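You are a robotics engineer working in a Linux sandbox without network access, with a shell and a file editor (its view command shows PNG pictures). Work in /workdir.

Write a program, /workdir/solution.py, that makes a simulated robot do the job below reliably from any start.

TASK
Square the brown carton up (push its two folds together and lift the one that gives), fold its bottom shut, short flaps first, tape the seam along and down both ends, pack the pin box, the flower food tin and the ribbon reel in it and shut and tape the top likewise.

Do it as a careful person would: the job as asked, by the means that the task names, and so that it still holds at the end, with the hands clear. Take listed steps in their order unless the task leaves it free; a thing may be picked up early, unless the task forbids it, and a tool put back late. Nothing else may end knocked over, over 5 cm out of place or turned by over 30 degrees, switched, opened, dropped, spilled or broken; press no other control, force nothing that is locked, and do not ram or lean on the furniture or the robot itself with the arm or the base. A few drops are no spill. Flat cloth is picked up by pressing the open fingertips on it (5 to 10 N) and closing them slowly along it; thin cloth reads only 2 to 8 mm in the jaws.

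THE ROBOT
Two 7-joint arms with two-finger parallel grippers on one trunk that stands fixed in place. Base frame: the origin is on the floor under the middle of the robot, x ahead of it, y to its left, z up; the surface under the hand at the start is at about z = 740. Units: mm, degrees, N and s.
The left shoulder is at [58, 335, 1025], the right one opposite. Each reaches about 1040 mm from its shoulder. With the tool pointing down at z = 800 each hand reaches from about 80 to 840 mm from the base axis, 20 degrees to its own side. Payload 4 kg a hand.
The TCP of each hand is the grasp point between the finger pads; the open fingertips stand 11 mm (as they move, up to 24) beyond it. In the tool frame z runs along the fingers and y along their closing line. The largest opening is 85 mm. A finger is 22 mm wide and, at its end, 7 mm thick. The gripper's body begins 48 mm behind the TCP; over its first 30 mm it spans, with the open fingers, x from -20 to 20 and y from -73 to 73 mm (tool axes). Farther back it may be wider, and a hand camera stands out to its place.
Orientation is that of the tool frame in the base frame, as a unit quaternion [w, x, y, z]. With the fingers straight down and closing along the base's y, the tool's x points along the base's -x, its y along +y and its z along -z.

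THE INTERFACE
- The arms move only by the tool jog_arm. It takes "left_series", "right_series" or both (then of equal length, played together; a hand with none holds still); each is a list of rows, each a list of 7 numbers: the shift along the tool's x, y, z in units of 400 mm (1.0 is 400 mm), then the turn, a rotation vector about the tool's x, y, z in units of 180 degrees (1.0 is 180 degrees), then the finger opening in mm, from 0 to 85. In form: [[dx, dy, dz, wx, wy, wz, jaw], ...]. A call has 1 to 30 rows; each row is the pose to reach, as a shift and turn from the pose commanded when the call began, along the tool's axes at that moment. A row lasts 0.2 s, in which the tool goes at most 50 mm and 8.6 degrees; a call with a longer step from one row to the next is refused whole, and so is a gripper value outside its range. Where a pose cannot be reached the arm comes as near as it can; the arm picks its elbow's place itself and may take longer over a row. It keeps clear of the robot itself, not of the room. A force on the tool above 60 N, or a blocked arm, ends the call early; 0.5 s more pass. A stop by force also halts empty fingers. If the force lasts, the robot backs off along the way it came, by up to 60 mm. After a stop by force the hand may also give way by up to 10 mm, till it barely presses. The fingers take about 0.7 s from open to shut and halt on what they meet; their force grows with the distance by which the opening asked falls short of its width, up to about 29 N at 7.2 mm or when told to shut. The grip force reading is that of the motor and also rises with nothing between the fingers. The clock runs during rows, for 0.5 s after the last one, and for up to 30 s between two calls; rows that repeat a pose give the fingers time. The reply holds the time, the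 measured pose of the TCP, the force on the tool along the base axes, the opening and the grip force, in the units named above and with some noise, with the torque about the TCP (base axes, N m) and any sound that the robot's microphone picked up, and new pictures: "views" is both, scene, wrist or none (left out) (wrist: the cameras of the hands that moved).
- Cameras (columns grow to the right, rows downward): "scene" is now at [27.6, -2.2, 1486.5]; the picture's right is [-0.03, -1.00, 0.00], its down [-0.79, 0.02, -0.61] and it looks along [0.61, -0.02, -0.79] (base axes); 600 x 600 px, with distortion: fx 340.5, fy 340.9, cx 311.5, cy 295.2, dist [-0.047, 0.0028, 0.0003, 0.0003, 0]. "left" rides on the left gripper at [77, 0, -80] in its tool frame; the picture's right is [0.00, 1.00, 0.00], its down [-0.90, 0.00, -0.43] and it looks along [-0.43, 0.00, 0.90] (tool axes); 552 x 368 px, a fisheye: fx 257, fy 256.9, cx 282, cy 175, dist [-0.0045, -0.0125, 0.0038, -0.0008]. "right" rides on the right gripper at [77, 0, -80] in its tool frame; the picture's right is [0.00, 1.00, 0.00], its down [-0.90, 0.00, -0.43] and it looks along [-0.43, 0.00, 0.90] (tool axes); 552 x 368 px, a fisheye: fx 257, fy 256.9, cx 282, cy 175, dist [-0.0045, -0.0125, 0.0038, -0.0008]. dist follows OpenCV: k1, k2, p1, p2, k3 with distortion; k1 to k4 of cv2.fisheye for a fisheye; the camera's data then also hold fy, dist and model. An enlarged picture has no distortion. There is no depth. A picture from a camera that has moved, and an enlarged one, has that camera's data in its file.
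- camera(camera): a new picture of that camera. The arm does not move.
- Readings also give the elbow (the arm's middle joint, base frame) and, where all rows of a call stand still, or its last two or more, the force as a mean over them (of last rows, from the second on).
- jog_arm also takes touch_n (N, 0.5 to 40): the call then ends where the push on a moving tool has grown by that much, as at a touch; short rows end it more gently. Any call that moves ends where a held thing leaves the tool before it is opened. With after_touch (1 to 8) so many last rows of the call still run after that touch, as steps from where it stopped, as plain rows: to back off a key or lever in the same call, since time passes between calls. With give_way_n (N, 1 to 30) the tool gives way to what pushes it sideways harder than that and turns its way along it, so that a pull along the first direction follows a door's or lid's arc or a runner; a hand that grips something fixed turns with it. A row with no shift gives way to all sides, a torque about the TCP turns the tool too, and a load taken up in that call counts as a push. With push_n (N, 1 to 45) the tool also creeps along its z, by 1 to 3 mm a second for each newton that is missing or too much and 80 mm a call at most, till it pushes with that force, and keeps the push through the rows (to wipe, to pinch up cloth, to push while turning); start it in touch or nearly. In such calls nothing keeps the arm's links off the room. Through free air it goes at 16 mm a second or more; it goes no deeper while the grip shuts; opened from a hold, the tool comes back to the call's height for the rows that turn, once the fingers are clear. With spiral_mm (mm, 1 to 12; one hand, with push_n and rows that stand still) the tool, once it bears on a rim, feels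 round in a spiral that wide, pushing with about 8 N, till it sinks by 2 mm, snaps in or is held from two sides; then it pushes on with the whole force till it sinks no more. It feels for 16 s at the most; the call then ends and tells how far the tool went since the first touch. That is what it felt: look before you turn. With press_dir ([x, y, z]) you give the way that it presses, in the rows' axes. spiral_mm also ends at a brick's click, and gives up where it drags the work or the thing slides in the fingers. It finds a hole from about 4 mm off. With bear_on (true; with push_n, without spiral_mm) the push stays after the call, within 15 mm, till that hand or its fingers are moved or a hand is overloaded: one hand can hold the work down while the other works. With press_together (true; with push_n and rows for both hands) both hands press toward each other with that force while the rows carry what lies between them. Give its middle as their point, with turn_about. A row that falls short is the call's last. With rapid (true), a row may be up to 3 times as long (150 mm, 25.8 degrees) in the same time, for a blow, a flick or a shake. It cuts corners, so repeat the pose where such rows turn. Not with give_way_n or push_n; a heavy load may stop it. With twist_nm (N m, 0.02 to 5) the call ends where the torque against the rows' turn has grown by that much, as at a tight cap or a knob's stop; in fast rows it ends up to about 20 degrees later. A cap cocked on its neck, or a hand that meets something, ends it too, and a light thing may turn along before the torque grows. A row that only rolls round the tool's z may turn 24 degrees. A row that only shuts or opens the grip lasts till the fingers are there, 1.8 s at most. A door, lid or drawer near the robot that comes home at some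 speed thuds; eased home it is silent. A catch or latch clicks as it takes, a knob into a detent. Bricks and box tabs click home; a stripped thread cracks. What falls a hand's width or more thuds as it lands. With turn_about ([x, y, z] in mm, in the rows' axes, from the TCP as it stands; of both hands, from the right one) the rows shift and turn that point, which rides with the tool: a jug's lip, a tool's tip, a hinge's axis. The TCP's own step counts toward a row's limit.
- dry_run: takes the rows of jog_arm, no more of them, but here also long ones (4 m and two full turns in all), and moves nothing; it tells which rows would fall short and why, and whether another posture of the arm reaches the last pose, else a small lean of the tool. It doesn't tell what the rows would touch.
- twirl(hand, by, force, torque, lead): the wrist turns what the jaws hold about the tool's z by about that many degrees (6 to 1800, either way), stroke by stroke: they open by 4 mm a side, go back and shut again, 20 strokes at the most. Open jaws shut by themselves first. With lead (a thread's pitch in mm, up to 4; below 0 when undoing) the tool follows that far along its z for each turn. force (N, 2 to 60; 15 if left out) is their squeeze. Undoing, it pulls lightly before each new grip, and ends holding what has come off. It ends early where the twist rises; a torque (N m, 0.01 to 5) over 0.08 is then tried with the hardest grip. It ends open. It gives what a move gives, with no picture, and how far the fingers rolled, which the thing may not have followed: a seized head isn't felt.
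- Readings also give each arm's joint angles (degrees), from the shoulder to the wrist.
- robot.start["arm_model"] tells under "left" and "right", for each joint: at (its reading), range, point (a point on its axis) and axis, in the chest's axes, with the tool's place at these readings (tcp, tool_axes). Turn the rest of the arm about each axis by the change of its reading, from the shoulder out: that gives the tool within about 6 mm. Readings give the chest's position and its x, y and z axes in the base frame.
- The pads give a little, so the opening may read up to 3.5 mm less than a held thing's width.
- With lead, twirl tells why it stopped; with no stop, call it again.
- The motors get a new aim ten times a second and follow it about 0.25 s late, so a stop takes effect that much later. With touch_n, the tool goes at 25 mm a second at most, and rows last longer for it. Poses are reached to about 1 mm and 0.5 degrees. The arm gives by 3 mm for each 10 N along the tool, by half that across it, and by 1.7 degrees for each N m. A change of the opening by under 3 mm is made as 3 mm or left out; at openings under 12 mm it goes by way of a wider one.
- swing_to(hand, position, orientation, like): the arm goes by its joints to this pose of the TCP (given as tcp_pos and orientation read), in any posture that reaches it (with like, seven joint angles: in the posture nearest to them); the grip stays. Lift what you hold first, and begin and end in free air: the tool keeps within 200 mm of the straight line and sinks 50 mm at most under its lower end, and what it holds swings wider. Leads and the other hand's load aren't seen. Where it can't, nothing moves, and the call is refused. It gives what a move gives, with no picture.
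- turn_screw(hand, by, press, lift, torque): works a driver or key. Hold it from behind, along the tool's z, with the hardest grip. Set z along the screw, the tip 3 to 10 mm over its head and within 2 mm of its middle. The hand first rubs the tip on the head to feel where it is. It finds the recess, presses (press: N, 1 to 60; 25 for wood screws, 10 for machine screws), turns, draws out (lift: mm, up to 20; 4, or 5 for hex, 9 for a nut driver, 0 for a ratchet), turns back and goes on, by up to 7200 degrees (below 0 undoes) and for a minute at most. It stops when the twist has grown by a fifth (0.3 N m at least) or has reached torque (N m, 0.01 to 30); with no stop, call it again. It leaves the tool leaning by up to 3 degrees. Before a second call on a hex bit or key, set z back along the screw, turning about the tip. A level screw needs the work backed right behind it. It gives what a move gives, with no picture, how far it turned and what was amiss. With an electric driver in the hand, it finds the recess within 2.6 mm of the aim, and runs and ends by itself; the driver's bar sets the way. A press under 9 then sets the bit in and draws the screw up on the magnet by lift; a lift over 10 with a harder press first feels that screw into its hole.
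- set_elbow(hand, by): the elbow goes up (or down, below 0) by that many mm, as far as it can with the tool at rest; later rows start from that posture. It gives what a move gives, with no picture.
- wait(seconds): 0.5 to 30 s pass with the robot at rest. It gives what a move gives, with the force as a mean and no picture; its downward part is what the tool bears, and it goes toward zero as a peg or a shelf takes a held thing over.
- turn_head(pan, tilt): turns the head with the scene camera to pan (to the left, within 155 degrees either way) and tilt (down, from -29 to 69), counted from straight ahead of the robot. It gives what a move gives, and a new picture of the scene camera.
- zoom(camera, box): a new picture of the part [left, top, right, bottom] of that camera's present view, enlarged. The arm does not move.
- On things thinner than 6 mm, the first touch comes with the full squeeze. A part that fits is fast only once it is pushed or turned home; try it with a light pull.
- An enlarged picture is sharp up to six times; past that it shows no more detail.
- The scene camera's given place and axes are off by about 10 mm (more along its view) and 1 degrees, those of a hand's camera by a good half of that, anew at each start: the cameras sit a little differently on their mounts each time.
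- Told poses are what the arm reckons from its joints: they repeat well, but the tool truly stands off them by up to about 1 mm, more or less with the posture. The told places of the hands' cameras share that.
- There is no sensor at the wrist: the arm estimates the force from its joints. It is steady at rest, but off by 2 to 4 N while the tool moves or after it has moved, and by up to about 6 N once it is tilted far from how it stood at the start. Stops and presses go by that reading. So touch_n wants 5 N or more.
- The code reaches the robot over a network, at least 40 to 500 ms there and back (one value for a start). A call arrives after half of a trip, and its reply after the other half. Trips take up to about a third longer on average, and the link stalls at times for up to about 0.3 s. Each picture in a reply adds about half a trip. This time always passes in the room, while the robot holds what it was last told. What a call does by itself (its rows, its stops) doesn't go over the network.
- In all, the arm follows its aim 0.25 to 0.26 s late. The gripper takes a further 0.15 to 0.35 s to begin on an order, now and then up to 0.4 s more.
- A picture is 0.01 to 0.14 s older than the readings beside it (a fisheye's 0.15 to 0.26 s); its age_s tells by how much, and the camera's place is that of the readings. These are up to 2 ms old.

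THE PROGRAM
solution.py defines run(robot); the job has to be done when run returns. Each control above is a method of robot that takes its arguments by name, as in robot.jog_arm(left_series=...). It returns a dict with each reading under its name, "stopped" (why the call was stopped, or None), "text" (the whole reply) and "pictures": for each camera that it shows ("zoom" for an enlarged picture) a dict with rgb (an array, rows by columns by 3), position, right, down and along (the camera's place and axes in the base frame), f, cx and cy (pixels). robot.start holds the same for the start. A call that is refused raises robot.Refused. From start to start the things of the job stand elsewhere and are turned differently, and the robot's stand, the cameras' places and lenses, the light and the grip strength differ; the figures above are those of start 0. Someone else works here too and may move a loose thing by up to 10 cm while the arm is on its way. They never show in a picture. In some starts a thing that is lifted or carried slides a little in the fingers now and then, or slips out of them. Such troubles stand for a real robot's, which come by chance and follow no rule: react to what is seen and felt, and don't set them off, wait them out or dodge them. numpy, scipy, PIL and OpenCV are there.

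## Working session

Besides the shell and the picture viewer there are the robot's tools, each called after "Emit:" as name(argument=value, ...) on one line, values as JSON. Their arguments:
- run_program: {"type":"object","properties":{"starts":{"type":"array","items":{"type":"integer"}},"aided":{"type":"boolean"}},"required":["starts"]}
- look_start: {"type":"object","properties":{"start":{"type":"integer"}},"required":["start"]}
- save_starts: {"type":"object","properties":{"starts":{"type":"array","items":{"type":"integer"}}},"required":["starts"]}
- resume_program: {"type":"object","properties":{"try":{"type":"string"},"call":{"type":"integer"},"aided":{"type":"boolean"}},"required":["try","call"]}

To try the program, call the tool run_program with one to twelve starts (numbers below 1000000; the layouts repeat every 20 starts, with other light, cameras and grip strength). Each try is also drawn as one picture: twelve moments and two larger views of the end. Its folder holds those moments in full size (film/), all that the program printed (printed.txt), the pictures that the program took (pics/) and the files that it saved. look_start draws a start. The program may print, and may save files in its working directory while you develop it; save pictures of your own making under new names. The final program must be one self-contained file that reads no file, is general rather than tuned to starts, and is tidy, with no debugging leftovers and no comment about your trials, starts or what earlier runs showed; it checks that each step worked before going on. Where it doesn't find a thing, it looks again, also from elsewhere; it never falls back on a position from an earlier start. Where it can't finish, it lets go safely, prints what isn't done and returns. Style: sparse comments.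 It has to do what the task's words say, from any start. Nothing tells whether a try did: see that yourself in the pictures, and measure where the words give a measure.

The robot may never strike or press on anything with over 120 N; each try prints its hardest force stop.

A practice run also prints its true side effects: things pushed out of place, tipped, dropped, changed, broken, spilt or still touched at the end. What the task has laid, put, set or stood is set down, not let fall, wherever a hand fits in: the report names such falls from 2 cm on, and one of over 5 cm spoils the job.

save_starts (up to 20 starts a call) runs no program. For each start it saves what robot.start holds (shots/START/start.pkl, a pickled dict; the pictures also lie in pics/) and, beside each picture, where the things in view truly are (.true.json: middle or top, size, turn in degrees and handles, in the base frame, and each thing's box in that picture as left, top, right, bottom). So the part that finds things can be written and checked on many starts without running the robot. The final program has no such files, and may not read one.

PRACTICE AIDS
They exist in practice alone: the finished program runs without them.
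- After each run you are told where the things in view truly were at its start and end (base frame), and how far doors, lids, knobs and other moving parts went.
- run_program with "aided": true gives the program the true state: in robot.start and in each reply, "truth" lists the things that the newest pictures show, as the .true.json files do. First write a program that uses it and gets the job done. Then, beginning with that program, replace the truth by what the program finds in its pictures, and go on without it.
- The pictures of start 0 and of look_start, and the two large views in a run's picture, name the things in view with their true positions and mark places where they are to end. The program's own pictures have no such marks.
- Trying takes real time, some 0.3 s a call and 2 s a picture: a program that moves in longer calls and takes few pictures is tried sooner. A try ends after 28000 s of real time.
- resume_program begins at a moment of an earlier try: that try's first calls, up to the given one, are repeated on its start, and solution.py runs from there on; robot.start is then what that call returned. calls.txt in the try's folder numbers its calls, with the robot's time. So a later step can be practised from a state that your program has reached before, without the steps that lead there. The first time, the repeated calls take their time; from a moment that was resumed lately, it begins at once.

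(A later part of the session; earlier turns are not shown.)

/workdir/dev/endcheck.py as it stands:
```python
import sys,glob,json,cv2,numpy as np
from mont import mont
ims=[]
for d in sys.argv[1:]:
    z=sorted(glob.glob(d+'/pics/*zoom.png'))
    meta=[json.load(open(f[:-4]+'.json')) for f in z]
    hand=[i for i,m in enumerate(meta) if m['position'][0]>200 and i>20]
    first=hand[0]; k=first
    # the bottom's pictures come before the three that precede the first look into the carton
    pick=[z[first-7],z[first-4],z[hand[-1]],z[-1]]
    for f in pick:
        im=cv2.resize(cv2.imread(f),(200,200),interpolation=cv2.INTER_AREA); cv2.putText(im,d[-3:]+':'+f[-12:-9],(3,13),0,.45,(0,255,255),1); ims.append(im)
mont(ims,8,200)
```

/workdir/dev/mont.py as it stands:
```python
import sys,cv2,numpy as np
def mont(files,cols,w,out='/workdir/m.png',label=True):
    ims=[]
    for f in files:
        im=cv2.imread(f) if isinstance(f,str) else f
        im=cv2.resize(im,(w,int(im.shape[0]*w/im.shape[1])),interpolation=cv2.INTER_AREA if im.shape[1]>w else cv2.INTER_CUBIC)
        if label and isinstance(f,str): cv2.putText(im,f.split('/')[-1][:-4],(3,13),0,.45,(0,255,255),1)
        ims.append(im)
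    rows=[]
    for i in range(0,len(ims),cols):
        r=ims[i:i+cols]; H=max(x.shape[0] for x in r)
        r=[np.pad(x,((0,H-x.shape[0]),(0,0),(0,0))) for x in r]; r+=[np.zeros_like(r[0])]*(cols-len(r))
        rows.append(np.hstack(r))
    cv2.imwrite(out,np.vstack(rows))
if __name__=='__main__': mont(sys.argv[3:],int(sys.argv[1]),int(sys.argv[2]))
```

View /workdir/m.png

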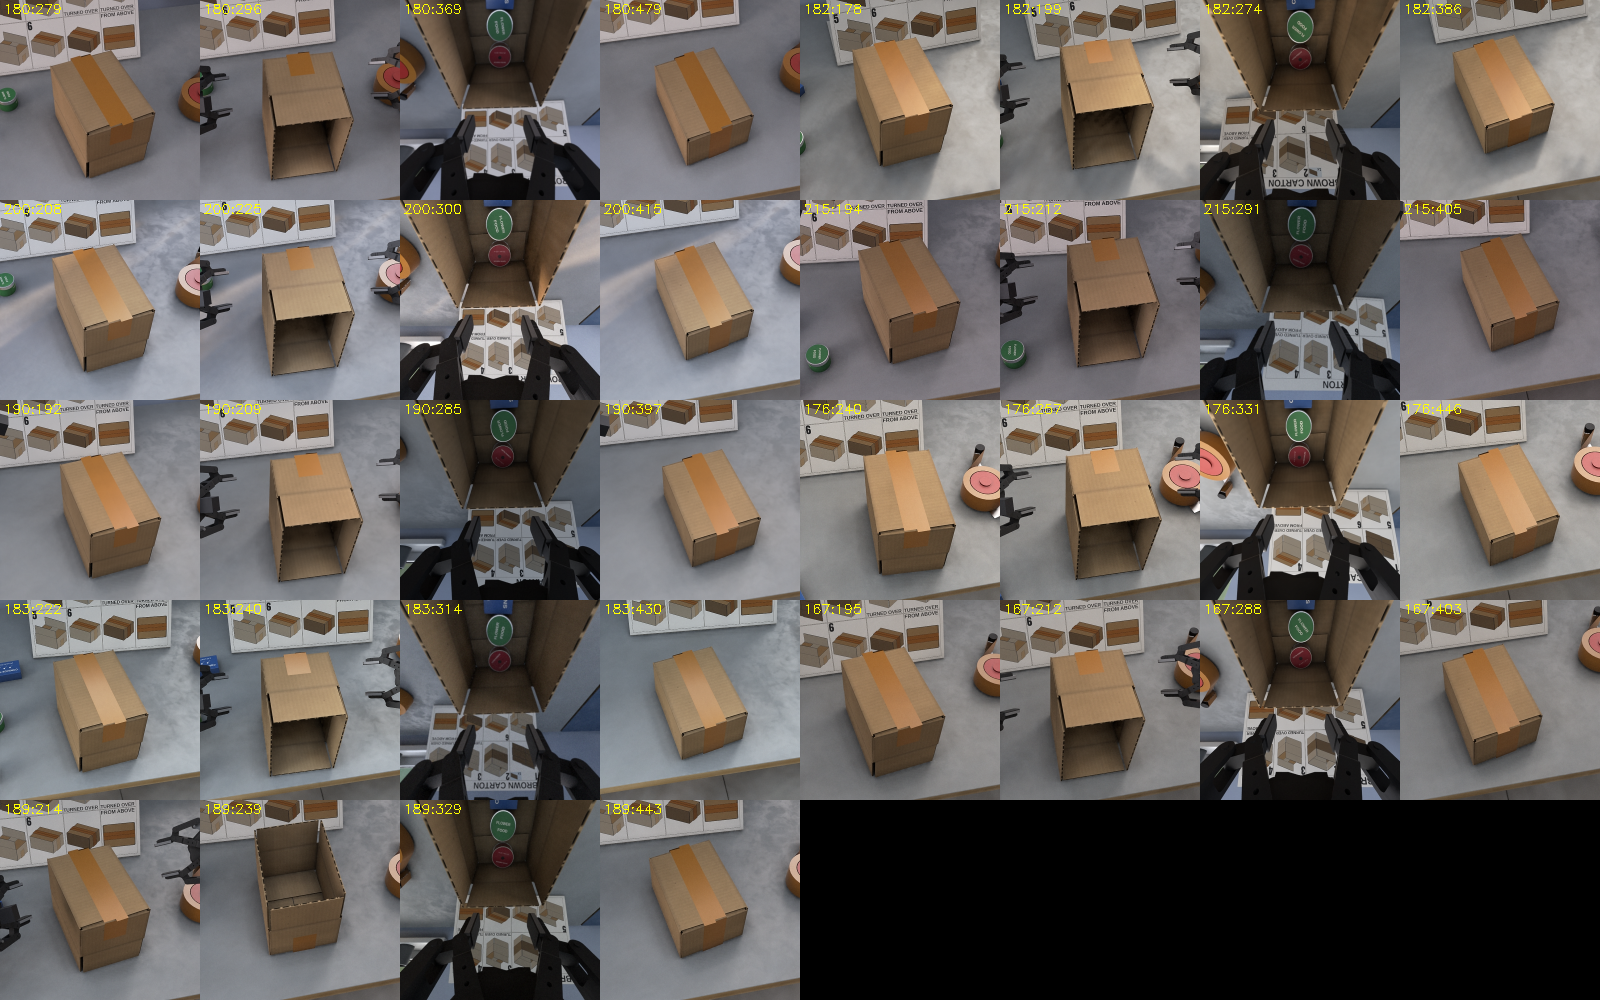

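Emit:
run_program(starts=[185,184,181,186,172,177])

```text
start 185: the program ran to its end; ended at 857 s after 354 calls; force stops 0; side effects: none; picture: runs/088_start185/film.png
truly, at the start (base frame, mm): brown carton middle [517.0, -116.0, 742.0], turned -70.0 degrees; pin box middle [727.0, -40.0, 754.0], turned 148.0 degrees; brown carton inside top [475.0, -132.0, 813.0], turned -70.0 degrees; flower food tin middle [593.0, 137.0, 760.0], turned 48.0 degrees; ribbon reel middle [460.0, 128.0, 755.0], turned 172.0 degrees; brown carton left bottom flap middle [429.0, -117.0, 748.0], turned to 0.0 degrees (shut 90.0, open 0.0); brown carton front bottom flap middle [436.0, -146.0, 742.0], turned to 0.0 degrees (shut 90.0, open 0.0); brown carton back bottom flap middle [484.0, -277.0, 751.0], turned to 0.0 degrees (shut 90.0, open 0.0); brown carton left wall middle [506.0, -88.0, 748.0], turned to 2.0 degrees (shut 90.0, open 0.0); brown carton back wall middle [565.0, -247.0, 751.0], turned to 178.0 degrees (shut 90.0, open 0.0); brown carton left top flap middle [583.0, -59.0, 748.0], turned to 0.0 degrees (shut 90.0, open 0.0); brown carton front top flap middle [598.0, -86.0, 742.0], turned to 0.0 degrees (shut 90.0, open 0.0); brown carton back top flap middle [646.0, -217.0, 751.0], turned to 0.0 degrees (shut 90.0, open 0.0)
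truly, at the end (base frame, mm): brown carton middle [527.0, -204.0, 792.0], turned -171.0 degrees; pin box middle [455.0, -142.0, 761.0], turned 9.0 degrees; brown carton inside top [516.0, -133.0, 748.0], turned -171.0 degrees; flower food tin middle [521.0, -132.0, 765.0], turned 57.0 degrees; ribbon reel middle [583.0, -122.0, 762.0], turned -179.0 degrees; brown carton front top flap middle [522.0, -169.0, 843.0], turned to 90.2 degrees (shut 90.0, open 0.0); taped posy middle [569.0, 575.0, 795.0], turned 90.0 degrees; brown carton right top flap middle [447.0, -143.0, 839.0], turned to 90.8 degrees (shut 90.0, open 0.0); red tape gun middle [662.0, -512.0, 769.0], turned -2.0 degrees; short dinner candle middle [637.0, 575.0, 810.0], turned 90.0 degrees; brown carton right wall middle [412.0, -150.0, 792.0], turned to 87.3 degrees (shut 90.0, open 0.0); brown carton back top flap middle [504.0, -98.0, 843.0], turned to 90.4 degrees (shut 90.0, open 0.0); brown carton left top flap middle [578.0, -125.0, 839.0], turned to 90.3 degrees (shut 90.0, open 0.0); orange napkin middle [474.0, -763.0, 760.0], its own corners [[500.0, -789.0, 745.0], [548.0, -829.0, 751.0], [410.0, -787.0, 753.0], [406.0, -695.0, 744.0]], 16% lying open; square dish middle [482.0, -760.0, 755.0], turned -90.0 degrees; candle holder block middle [637.0, 575.0, 755.0], turned -90.0 degrees
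truly, parts that move: brown carton left bottom flap turns from 90 (shut) to 0 (open) degrees: 0 at the start, 0 to 152.2 on the way, 89.7 at the end; brown carton front bottom flap turns from 90 (shut) to 0 (open) degrees: 0 at the start, 0 to 90.4 on the way, 90 at the end; brown carton back bottom flap turns from 90 (shut) to 0 (open) degrees: 0 at the start, 0 to 90.4 on the way, 90 at the end; brown carton left wall turns from 90 (shut) to 0 (open) degrees: 2 at the start, 2 to 135 on the way, 87.3 at the end; brown carton back wall turns from 90 (shut) to 0 (open) degrees: 178 at the start, 45 to 178 on the way, 92.7 at the end; brown carton left top flap turns from 90 (shut) to 0 (open) degrees: 0 at the start, 0 to 145 on the way, 90.3 at the end; brown carton front top flap turns from 90 (shut) to 0 (open) degrees: 0 at the start, -0.1 to 90.4 on the way, 90.2 at the end; brown carton back top flap turns from 90 (shut) to 0 (open) degrees: 0 at the start, -0.6 to 90.4 on the way, 90.4 at the end
Done: the carton is packed and taped shut.

start 184: the program ran to its end; ended at 896 s after 398 calls; force stops 0; side effects: none; picture: runs/088_start184/film.png
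truly, at the start (base frame, mm): brown carton middle [580.0, -61.0, 742.0], turned -106.0 degrees; pin box middle [610.0, 143.0, 754.0], turned 65.0 degrees; brown carton inside top [538.0, -48.0, 813.0], turned -106.0 degrees; flower food tin middle [468.0, 168.0, 760.0], turned -161.0 degrees; ribbon reel middle [742.0, 213.0, 755.0], turned -147.0 degrees; brown carton back bottom flap middle [459.0, -171.0, 751.0], turned to 0.0 degrees (shut 90.0, open 0.0); brown carton back wall middle [542.0, -195.0, 751.0], turned to 178.0 degrees (shut 90.0, open 0.0); brown carton front bottom flap middle [498.0, -37.0, 742.0], turned to 0.0 degrees (shut 90.0, open 0.0); brown carton left bottom flap middle [510.0, -9.0, 748.0], turned to 0.0 degrees (shut 90.0, open 0.0); brown carton back top flap middle [625.0, -219.0, 751.0], turned to 0.0 degrees (shut 90.0, open 0.0); brown carton left wall middle [589.0, -32.0, 748.0], turned to 2.0 degrees (shut 90.0, open 0.0); red tape gun middle [565.0, -409.0, 769.0], turned 15.0 degrees; brown carton front top flap middle [663.0, -84.0, 742.0], turned to 0.0 degrees (shut 90.0, open 0.0); brown carton left top flap middle [668.0, -54.0, 748.0], turned to 0.0 degrees (shut 90.0, open 0.0)
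truly, at the end (base frame, mm): brown carton middle [524.0, -206.0, 792.0], turned -170.0 degrees; pin box middle [452.0, -147.0, 761.0], turned 10.0 degrees; brown carton inside top [511.0, -135.0, 748.0], turned -170.0 degrees; flower food tin middle [519.0, -136.0, 765.0], turned -145.0 degrees; ribbon reel middle [580.0, -124.0, 762.0], turned -138.0 degrees; red tape gun middle [564.0, -415.0, 769.0], turned 15.0 degrees; orange napkin middle [474.0, -663.0, 760.0], its own corners [[500.0, -689.0, 745.0], [548.0, -729.0, 751.0], [410.0, -687.0, 753.0], [406.0, -595.0, 744.0]], 16% lying open; brown carton front top flap middle [518.0, -171.0, 843.0], turned to 90.2 degrees (shut 90.0, open 0.0); square dish middle [482.0, -660.0, 755.0], turned -90.0 degrees; brown carton right top flap middle [443.0, -146.0, 839.0], turned to 90.0 degrees (shut 90.0, open 0.0); brown carton right wall middle [408.0, -154.0, 792.0], turned to 87.6 degrees (shut 90.0, open 0.0); brown carton back top flap middle [500.0, -101.0, 843.0], turned to 90.3 degrees (shut 90.0, open 0.0); brown carton left top flap middle [574.0, -126.0, 839.0], turned to 90.2 degrees (shut 90.0, open 0.0); brown carton front bottom flap middle [518.0, -171.0, 742.0], turned to 90.0 degrees (shut 90.0, open 0.0); brown carton right bottom flap middle [443.0, -146.0, 745.0], turned to 89.7 degrees (shut 90.0, open 0.0); taped posy middle [569.0, 675.0, 795.0], turned 90.0 degrees
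truly, parts that move: brown carton back bottom flap turns from 90 (shut) to 0 (open) degrees: 0 at the start, 0 to 90.5 on the way, 90 at the end; brown carton back wall turns from 90 (shut) to 0 (open) degrees: 178 at the start, 45 to 178 on the way, 92.4 at the end; brown carton front bottom flap turns from 90 (shut) to 0 (open) degrees: 0 at the start, 0 to 90.3 on the way, 90 at the end; brown carton left bottom flap turns from 90 (shut) to 0 (open) degrees: 0 at the start, 0 to 143.2 on the way, 89.7 at the end; brown carton back top flap turns from 90 (shut) to 0 (open) degrees: 0 at the start, -0.7 to 90.4 on the way, 90.3 at the end; brown carton left wall turns from 90 (shut) to 0 (open) degrees: 2 at the start, 2 to 135 on the way, 87.6 at the end; brown carton front top flap turns from 90 (shut) to 0 (open) degrees: 0 at the start, -0.2 to 90.3 on the way, 90.2 at the end; brown carton left top flap turns from 90 (shut) to 0 (open) degrees: 0 at the start, 0 to 149.5 on the way, 90.2 at the end
Trying to pack the pin box: the pin box is not in the fingers
Trying to pack the pin box: it slipped out of the fingers
Done: the carton is packed and taped shut.

start 181: the program ran to its end; ended at 943 s after 345 calls; force stops 0; side effects: none; picture: runs/088_start181/film.png
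truly, at the start (base frame, mm): brown carton middle [632.0, -116.0, 742.0], turned -107.0 degrees; pin box middle [611.0, 165.0, 754.0], turned 25.0 degrees; brown carton inside top [589.0, -103.0, 813.0], turned -107.0 degrees; flower food tin middle [639.0, 52.0, 760.0], turned -78.0 degrees; ribbon reel middle [517.0, 134.0, 755.0], turned 102.0 degrees; brown carton back bottom flap middle [509.0, -225.0, 751.0], turned to 0.0 degrees (shut 90.0, open 0.0); brown carton back wall middle [591.0, -250.0, 751.0], turned to 178.0 degrees (shut 90.0, open 0.0); brown carton front bottom flap middle [549.0, -91.0, 742.0], turned to 0.0 degrees (shut 90.0, open 0.0); brown carton left bottom flap middle [562.0, -64.0, 748.0], turned to 0.0 degrees (shut 90.0, open 0.0); brown carton back top flap middle [674.0, -275.0, 751.0], turned to 0.0 degrees (shut 90.0, open 0.0); brown carton left wall middle [641.0, -87.0, 748.0], turned to 2.0 degrees (shut 90.0, open 0.0); red tape gun middle [583.0, -467.0, 769.0], turned 24.0 degrees; brown carton front top flap middle [715.0, -141.0, 742.0], turned to 0.0 degrees (shut 90.0, open 0.0); brown carton left top flap middle [719.0, -111.0, 748.0], turned to 0.0 degrees (shut 90.0, open 0.0); carton leaflet middle [890.0, -253.0, 873.0], turned -96.0 degrees
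truly, at the end (base frame, mm): brown carton middle [529.0, -204.0, 792.0], turned -171.0 degrees; pin box middle [457.0, -143.0, 761.0], turned 9.0 degrees; brown carton inside top [518.0, -133.0, 748.0], turned -171.0 degrees; flower food tin middle [522.0, -133.0, 765.0], turned -72.0 degrees; ribbon reel middle [584.0, -123.0, 762.0], turned 111.0 degrees; red tape gun middle [574.0, -474.0, 769.0], turned 29.0 degrees; brown carton front top flap middle [523.0, -169.0, 843.0], turned to 90.2 degrees (shut 90.0, open 0.0); brown carton right top flap middle [449.0, -143.0, 839.0], turned to 90.8 degrees (shut 90.0, open 0.0); orange napkin middle [474.0, -713.0, 760.0], its own corners [[501.0, -738.0, 745.0], [548.0, -779.0, 751.0], [410.0, -736.0, 753.0], [407.0, -645.0, 744.0]], 16% lying open; square dish middle [482.0, -710.0, 755.0], turned -90.0 degrees; taped posy middle [569.0, 626.0, 795.0], turned 90.0 degrees; brown carton right wall middle [414.0, -150.0, 792.0], turned to 87.2 degrees (shut 90.0, open 0.0); brown carton back top flap middle [505.0, -99.0, 843.0], turned to 90.4 degrees (shut 90.0, open 0.0); brown carton left top flap middle [580.0, -125.0, 839.0], turned to 90.2 degrees (shut 90.0, open 0.0); short dinner candle middle [637.0, 625.0, 810.0], turned 90.0 degrees; brown carton front bottom flap middle [523.0, -169.0, 742.0], turned to 90.0 degrees (shut 90.0, open 0.0)
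truly, parts that move: brown carton back bottom flap turns from 90 (shut) to 0 (open) degrees: 0 at the start, 0 to 90.4 on the way, 90 at the end; brown carton back wall turns from 90 (shut) to 0 (open) degrees: 178 at the start, 45 to 178 on the way, 92.8 at the end; brown carton front bottom flap turns from 90 (shut) to 0 (open) degrees: 0 at the start, 0 to 90.3 on the way, 90 at the end; brown carton left bottom flap turns from 90 (shut) to 0 (open) degrees: 0 at the start, 0 to 152.8 on the way, 89.7 at the end; brown carton back top flap turns from 90 (shut) to 0 (open) degrees: 0 at the start, -1.1 to 90.4 on the way, 90.4 at the end; brown carton left wall turns from 90 (shut) to 0 (open) degrees: 2 at the start, 2 to 135 on the way, 87.2 at the end; brown carton front top flap turns from 90 (shut) to 0 (open) degrees: 0 at the start, -0.2 to 90.3 on the way, 90.2 at the end; brown carton left top flap turns from 90 (shut) to 0 (open) degrees: 0 at the start, 0 to 147.1 on the way, 90.2 at the end
Done: the carton is packed and taped shut.

start 186: the program ran to its end; ended at 1071 s after 407 calls; force stops 0; side effects: none; picture: runs/088_start186/film.png
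truly, at the start (base frame, mm): brown carton middle [445.0, 37.0, 742.0], turned -86.0 degrees; pin box middle [654.0, 214.0, 754.0], turned 95.0 degrees; brown carton inside top [401.0, 34.0, 813.0], turned -86.0 degrees; flower food tin middle [455.0, 216.0, 760.0], turned -168.0 degrees; ribbon reel middle [576.0, 235.0, 755.0], turned -167.0 degrees; brown carton back top flap middle [540.0, -97.0, 751.0], turned to 0.0 degrees (shut 90.0, open 0.0); brown carton back wall middle [454.0, -102.0, 751.0], turned to 178.0 degrees (shut 90.0, open 0.0); brown carton back bottom flap middle [367.0, -108.0, 751.0], turned to 0.0 degrees (shut 90.0, open 0.0); brown carton front top flap middle [531.0, 42.0, 742.0], turned to 0.0 degrees (shut 90.0, open 0.0); brown carton left top flap middle [525.0, 72.0, 748.0], turned to 0.0 degrees (shut 90.0, open 0.0); brown carton left wall middle [443.0, 67.0, 748.0], turned to 2.0 degrees (shut 90.0, open 0.0); brown carton front bottom flap middle [359.0, 32.0, 742.0], turned to 0.0 degrees (shut 90.0, open 0.0); short dinner candle middle [587.0, 725.0, 810.0], turned 90.0 degrees; taped posy middle [519.0, 725.0, 795.0], turned 90.0 degrees; brown carton left bottom flap middle [361.0, 62.0, 748.0], turned to 0.0 degrees (shut 90.0, open 0.0); red tape gun middle [565.0, -381.0, 769.0], turned 0.0 degrees
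truly, at the end (base frame, mm): brown carton middle [527.0, -205.0, 792.0], turned -171.0 degrees; pin box middle [455.0, -145.0, 761.0], turned -171.0 degrees; brown carton inside top [516.0, -135.0, 748.0], turned -171.0 degrees; flower food tin middle [520.0, -134.0, 765.0], turned -160.0 degrees; ribbon reel middle [582.0, -124.0, 762.0], turned -162.0 degrees; orange napkin middle [424.0, -613.0, 760.0], its own corners [[450.0, -639.0, 745.0], [498.0, -679.0, 751.0], [360.0, -637.0, 753.0], [356.0, -545.0, 744.0]], 16% lying open; red tape gun middle [562.0, -383.0, 769.0], turned 0.0 degrees; square dish middle [432.0, -610.0, 755.0], turned -90.0 degrees; brown carton front top flap middle [521.0, -170.0, 843.0], turned to 90.2 degrees (shut 90.0, open 0.0); brown carton right top flap middle [447.0, -144.0, 839.0], turned to 90.0 degrees (shut 90.0, open 0.0); red rose middle [624.0, -566.0, 754.0], turned -63.0 degrees; brown carton right wall middle [412.0, -152.0, 792.0], turned to 87.2 degrees (shut 90.0, open 0.0); brown carton back top flap middle [503.0, -100.0, 843.0], turned to 90.4 degrees (shut 90.0, open 0.0); brown carton left top flap middle [578.0, -126.0, 839.0], turned to 90.2 degrees (shut 90.0, open 0.0); red rose middle [624.0, -646.0, 754.0], turned -63.0 degrees; brown carton front bottom flap middle [521.0, -170.0, 742.0], turned to 90.0 degrees (shut 90.0, open 0.0)
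truly, parts that move: brown carton back top flap turns from 90 (shut) to 0 (open) degrees: 0 at the start, -0.6 to 90.4 on the way, 90.4 at the end; brown carton back wall turns from 90 (shut) to 0 (open) degrees: 178 at the start, 45 to 178 on the way, 92.8 at the end; brown carton back bottom flap turns from 90 (shut) to 0 (open) degrees: 0 at the start, 0 to 90.4 on the way, 90 at the end; brown carton front top flap turns from 90 (shut) to 0 (open) degrees: 0 at the start, -0.1 to 90.3 on the way, 90.2 at the end; brown carton left top flap turns from 90 (shut) to 0 (open) degrees: 0 at the start, 0 to 149.5 on the way, 90.2 at the end; brown carton left wall turns from 90 (shut) to 0 (open) degrees: 2 at the start, 2 to 135 on the way, 87.2 at the end; brown carton front bottom flap turns from 90 (shut) to 0 (open) degrees: 0 at the start, 0 to 90.4 on the way, 90 at the end; brown carton left bottom flap turns from 90 (shut) to 0 (open) degrees: 0 at the start, 0 to 149.9 on the way, 89.7 at the end
Trying to pack the ribbon reel: it slipped out of the fingers
Trying to pack the ribbon reel: the ribbon reel is not in the fingers
Done: the carton is packed and taped shut.

start 172: the program ran to its end; ended at 793 s after 353 calls; force stops 0; side effects: none; picture: runs/088_start172/film.png
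truly, at the start (base frame, mm): brown carton middle [496.0, -136.0, 742.0], turned -103.0 degrees; pin box middle [633.0, 124.0, 754.0], turned 15.0 degrees; brown carton inside top [452.0, -126.0, 813.0], turned -103.0 degrees; flower food tin middle [606.0, 38.0, 760.0], turned 119.0 degrees; ribbon reel middle [482.0, 111.0, 755.0], turned -47.0 degrees; brown carton back wall middle [465.0, -272.0, 751.0], turned to 178.0 degrees (shut 90.0, open 0.0); brown carton back top flap middle [549.0, -291.0, 751.0], turned to 0.0 degrees (shut 90.0, open 0.0); brown carton back bottom flap middle [381.0, -253.0, 751.0], turned to 0.0 degrees (shut 90.0, open 0.0); brown carton left wall middle [502.0, -106.0, 748.0], turned to 2.0 degrees (shut 90.0, open 0.0); brown carton front top flap middle [580.0, -155.0, 742.0], turned to 0.0 degrees (shut 90.0, open 0.0); brown carton left top flap middle [583.0, -124.0, 748.0], turned to 0.0 degrees (shut 90.0, open 0.0); brown carton front bottom flap middle [412.0, -116.0, 742.0], turned to 0.0 degrees (shut 90.0, open 0.0); brown carton left bottom flap middle [422.0, -88.0, 748.0], turned to 0.0 degrees (shut 90.0, open 0.0); red tape gun middle [574.0, -470.0, 769.0], turned 4.0 degrees
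truly, at the end (base frame, mm): brown carton middle [527.0, -209.0, 792.0], turned -171.0 degrees; pin box middle [455.0, -148.0, 761.0], turned 9.0 degrees; brown carton inside top [516.0, -139.0, 748.0], turned -171.0 degrees; flower food tin middle [520.0, -137.0, 765.0], turned 128.0 degrees; ribbon reel middle [582.0, -127.0, 762.0], turned -38.0 degrees; red tape gun middle [572.0, -473.0, 769.0], turned 10.0 degrees; brown carton front top flap middle [521.0, -174.0, 843.0], turned to 90.2 degrees (shut 90.0, open 0.0); brown carton right top flap middle [447.0, -148.0, 839.0], turned to 90.2 degrees (shut 90.0, open 0.0); orange napkin middle [424.0, -713.0, 760.0], its own corners [[451.0, -738.0, 745.0], [498.0, -779.0, 751.0], [360.0, -736.0, 753.0], [357.0, -645.0, 744.0]], 16% lying open; taped posy middle [519.0, 626.0, 795.0], turned 90.0 degrees; square dish middle [432.0, -710.0, 755.0], turned -90.0 degrees; brown carton right wall middle [412.0, -155.0, 792.0], turned to 87.2 degrees (shut 90.0, open 0.0); short dinner candle middle [587.0, 625.0, 810.0], turned 90.0 degrees; brown carton back top flap middle [503.0, -104.0, 843.0], turned to 90.4 degrees (shut 90.0, open 0.0); brown carton left top flap middle [578.0, -130.0, 839.0], turned to 90.2 degrees (shut 90.0, open 0.0); brown carton front bottom flap middle [521.0, -174.0, 742.0], turned to 90.0 degrees (shut 90.0, open 0.0)
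truly, parts that move: brown carton back wall turns from 90 (shut) to 0 (open) degrees: 178 at the start, 45 to 178 on the way, 92.8 at the end; brown carton back top flap turns from 90 (shut) to 0 (open) degrees: 0 at the start, -1.2 to 90.4 on the way, 90.4 at the end; brown carton back bottom flap turns from 90 (shut) to 0 (open) degrees: 0 at the start, 0 to 90.4 on the way, 90 at the end; brown carton left wall turns from 90 (shut) to 0 (open) degrees: 2 at the start, 2 to 135 on the way, 87.2 at the end; brown carton front top flap turns from 90 (shut) to 0 (open) degrees: 0 at the start, -0.2 to 90.3 on the way, 90.2 at the end; brown carton left top flap turns from 90 (shut) to 0 (open) degrees: 0 at the start, 0 to 149.4 on the way, 90.2 at the end; brown carton front bottom flap turns from 90 (shut) to 0 (open) degrees: 0 at the start, -0.1 to 90.3 on the way, 90 at the end; brown carton left bottom flap turns from 90 (shut) to 0 (open) degrees: 0 at the start, 0 to 150.8 on the way, 89.7 at the end
Done: the carton is packed and taped shut.

start 177: the program ran to its end; ended at 838 s after 353 calls; force stops 0; side effects: none; picture: runs/088_start177/film.png
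truly, at the start (base frame, mm): brown carton middle [499.0, -101.0, 742.0], turned -78.0 degrees; pin box middle [734.0, -28.0, 754.0], turned 145.0 degrees; brown carton inside top [456.0, -110.0, 813.0], turned -78.0 degrees; flower food tin middle [517.0, 142.0, 760.0], turned 13.0 degrees; ribbon reel middle [649.0, 195.0, 755.0], turned 54.0 degrees; brown carton left bottom flap middle [412.0, -89.0, 748.0], turned to 0.0 degrees (shut 90.0, open 0.0); brown carton front bottom flap middle [415.0, -119.0, 742.0], turned to 0.0 degrees (shut 90.0, open 0.0); brown carton back bottom flap middle [444.0, -256.0, 751.0], turned to 0.0 degrees (shut 90.0, open 0.0); brown carton left wall middle [493.0, -71.0, 748.0], turned to 2.0 degrees (shut 90.0, open 0.0); brown carton back wall middle [528.0, -238.0, 751.0], turned to 178.0 degrees (shut 90.0, open 0.0); brown carton left top flap middle [574.0, -54.0, 748.0], turned to 0.0 degrees (shut 90.0, open 0.0); brown carton front top flap middle [584.0, -83.0, 742.0], turned to 0.0 degrees (shut 90.0, open 0.0); brown carton back top flap middle [613.0, -220.0, 751.0], turned to 0.0 degrees (shut 90.0, open 0.0)
truly, at the end (base frame, mm): brown carton middle [527.0, -204.0, 792.0], turned -171.0 degrees; pin box middle [455.0, -143.0, 761.0], turned 9.0 degrees; brown carton inside top [516.0, -134.0, 748.0], turned -171.0 degrees; flower food tin middle [522.0, -134.0, 765.0], turned 21.0 degrees; ribbon reel middle [585.0, -123.0, 762.0], turned 63.0 degrees; brown carton front top flap middle [522.0, -169.0, 843.0], turned to 90.3 degrees (shut 90.0, open 0.0); red tape gun middle [648.0, -470.0, 769.0], turned 5.0 degrees; brown carton right top flap middle [447.0, -143.0, 839.0], turned to 90.1 degrees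 (shut 90.0, open 0.0); orange napkin middle [474.0, -713.0, 760.0], its own corners [[501.0, -738.0, 745.0], [548.0, -779.0, 751.0], [410.0, -736.0, 753.0], [407.0, -645.0, 744.0]], 16% lying open; square dish middle [482.0, -710.0, 755.0], turned -90.0 degrees; taped posy middle [569.0, 626.0, 795.0], turned 90.0 degrees; brown carton right wall middle [412.0, -151.0, 792.0], turned to 87.3 degrees (shut 90.0, open 0.0); brown carton back top flap middle [504.0, -99.0, 843.0], turned to 90.3 degrees (shut 90.0, open 0.0); brown carton left top flap middle [578.0, -125.0, 839.0], turned to 90.2 degrees (shut 90.0, open 0.0); short dinner candle middle [637.0, 625.0, 810.0], turned 90.0 degrees; brown carton front bottom flap middle [522.0, -169.0, 742.0], turned to 90.0 degrees (shut 90.0, open 0.0)
truly, parts that move: brown carton left bottom flap turns from 90 (shut) to 0 (open) degrees: 0 at the start, 0 to 149.3 on the way, 89.7 at the end; brown carton front bottom flap turns from 90 (shut) to 0 (open) degrees: 0 at the start, 0 to 90.3 on the way, 90 at the end; brown carton back bottom flap turns from 90 (shut) to 0 (open) degrees: 0 at the start, 0 to 90.3 on the way, 90 at the end; brown carton left wall turns from 90 (shut) to 0 (open) degrees: 2 at the start, 2 to 135 on the way, 87.3 at the end; brown carton back wall turns from 90 (shut) to 0 (open) degrees: 178 at the start, 45 to 178 on the way, 92.7 at the end; brown carton left top flap turns from 90 (shut) to 0 (open) degrees: 0 at the start, 0 to 145.4 on the way, 90.2 at the end; brown carton front top flap turns from 90 (shut) to 0 (open) degrees: 0 at the start, -0.4 to 90.3 on the way, 90.3 at the end; brown carton back top flap turns from 90 (shut) to 0 (open) degrees: 0 at the start, -1.2 to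 90.4 on the way, 90.3 at the end
Done: the carton is packed and taped shut.
```

```bash
cd /workdir/dev; cmp ../solution.py prog_087.py && echo same; python3 endcheck.py $(for s in 185 184 181 186 172 177; do echo /workdir/runs/088_start$s; done); cp ../m.png ../m_end.png; cd ../runs/087_start180/pics; ls *zoom.png | tr '\n' ' '; python3 /workdir/dev/mont.py 3 450 $(ls *zoom.png | awk -F_ '$1+0>=195 && $1+0<=280' | sed -n '1,3p;$p'); awk 'length>120' /workdir/solution.py | wc -l; grep -n "open(\|pickle\|truth" /workdir/solution.py
```

```text
same
008_zoom.png 010_zoom.png 013_zoom.png 016_zoom.png 017_zoom.png 018_zoom.png 020_zoom.png 021_zoom.png 022_zoom.png 026_zoom.png 034_zoom.png 035_zoom.png 039_zoom.png 053_zoom.png 071_zoom.png 074_zoom.png 086_zoom.png 089_zoom.png 101_zoom.png 105_zoom.png 114_zoom.png 119_zoom.png 128_zoom.png 131_zoom.png 139_zoom.png 143_zoom.png 157_zoom.png 161_zoom.png 205_zoom.png 212_zoom.png 213_zoom.png 214_zoom.png 215_zoom.png 216_zoom.png 217_zoom.png 221_zoom.png 235_zoom.png 238_zoom.png 279_zoom.png 282_zoom.png 292_zoom.png 296_zoom.png 306_zoom.png 309_zoom.png 317_zoom.png 326_zoom.png 330_zoom.png 338_zoom.png 347_zoom.png 352_zoom.png 359_zoom.png 369_zoom.png 374_zoom.png 382_zoom.png 386_zoom.png 395_zoom.png 399_zoom.png 407_zoom.png 411_zoom.png 418_zoom.png 421_zoom.png 435_zoom.png 438_zoom.png 479_zoom.png 0
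```

View /workdir/m_end.png

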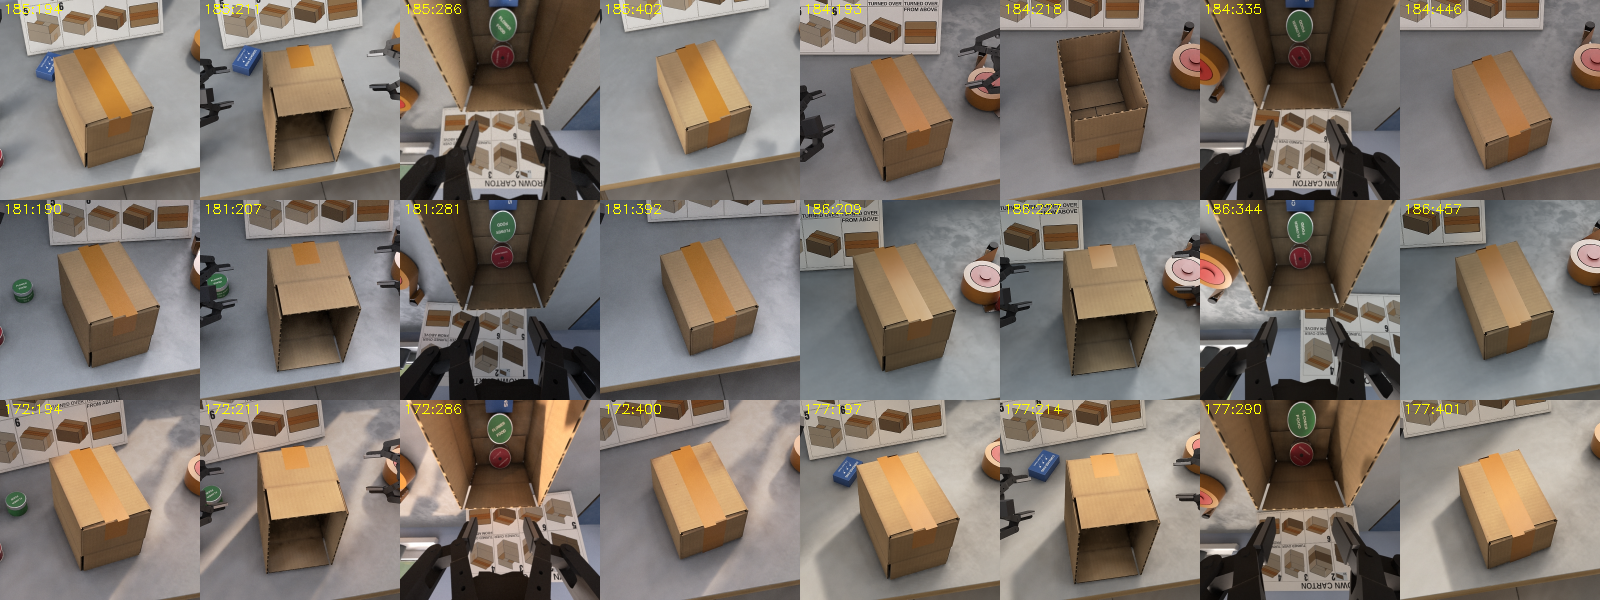

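View /workdir/m.png

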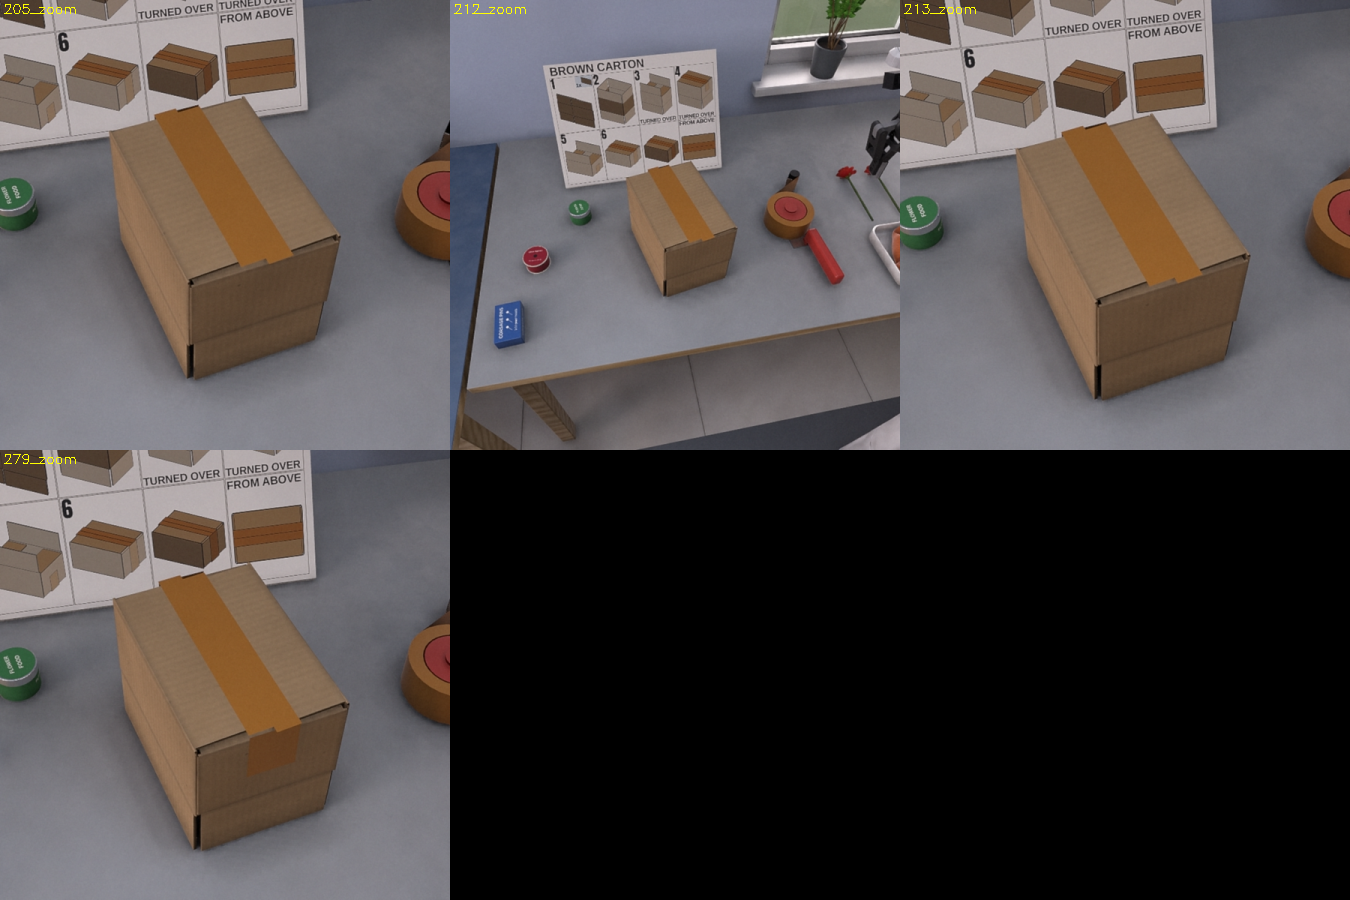

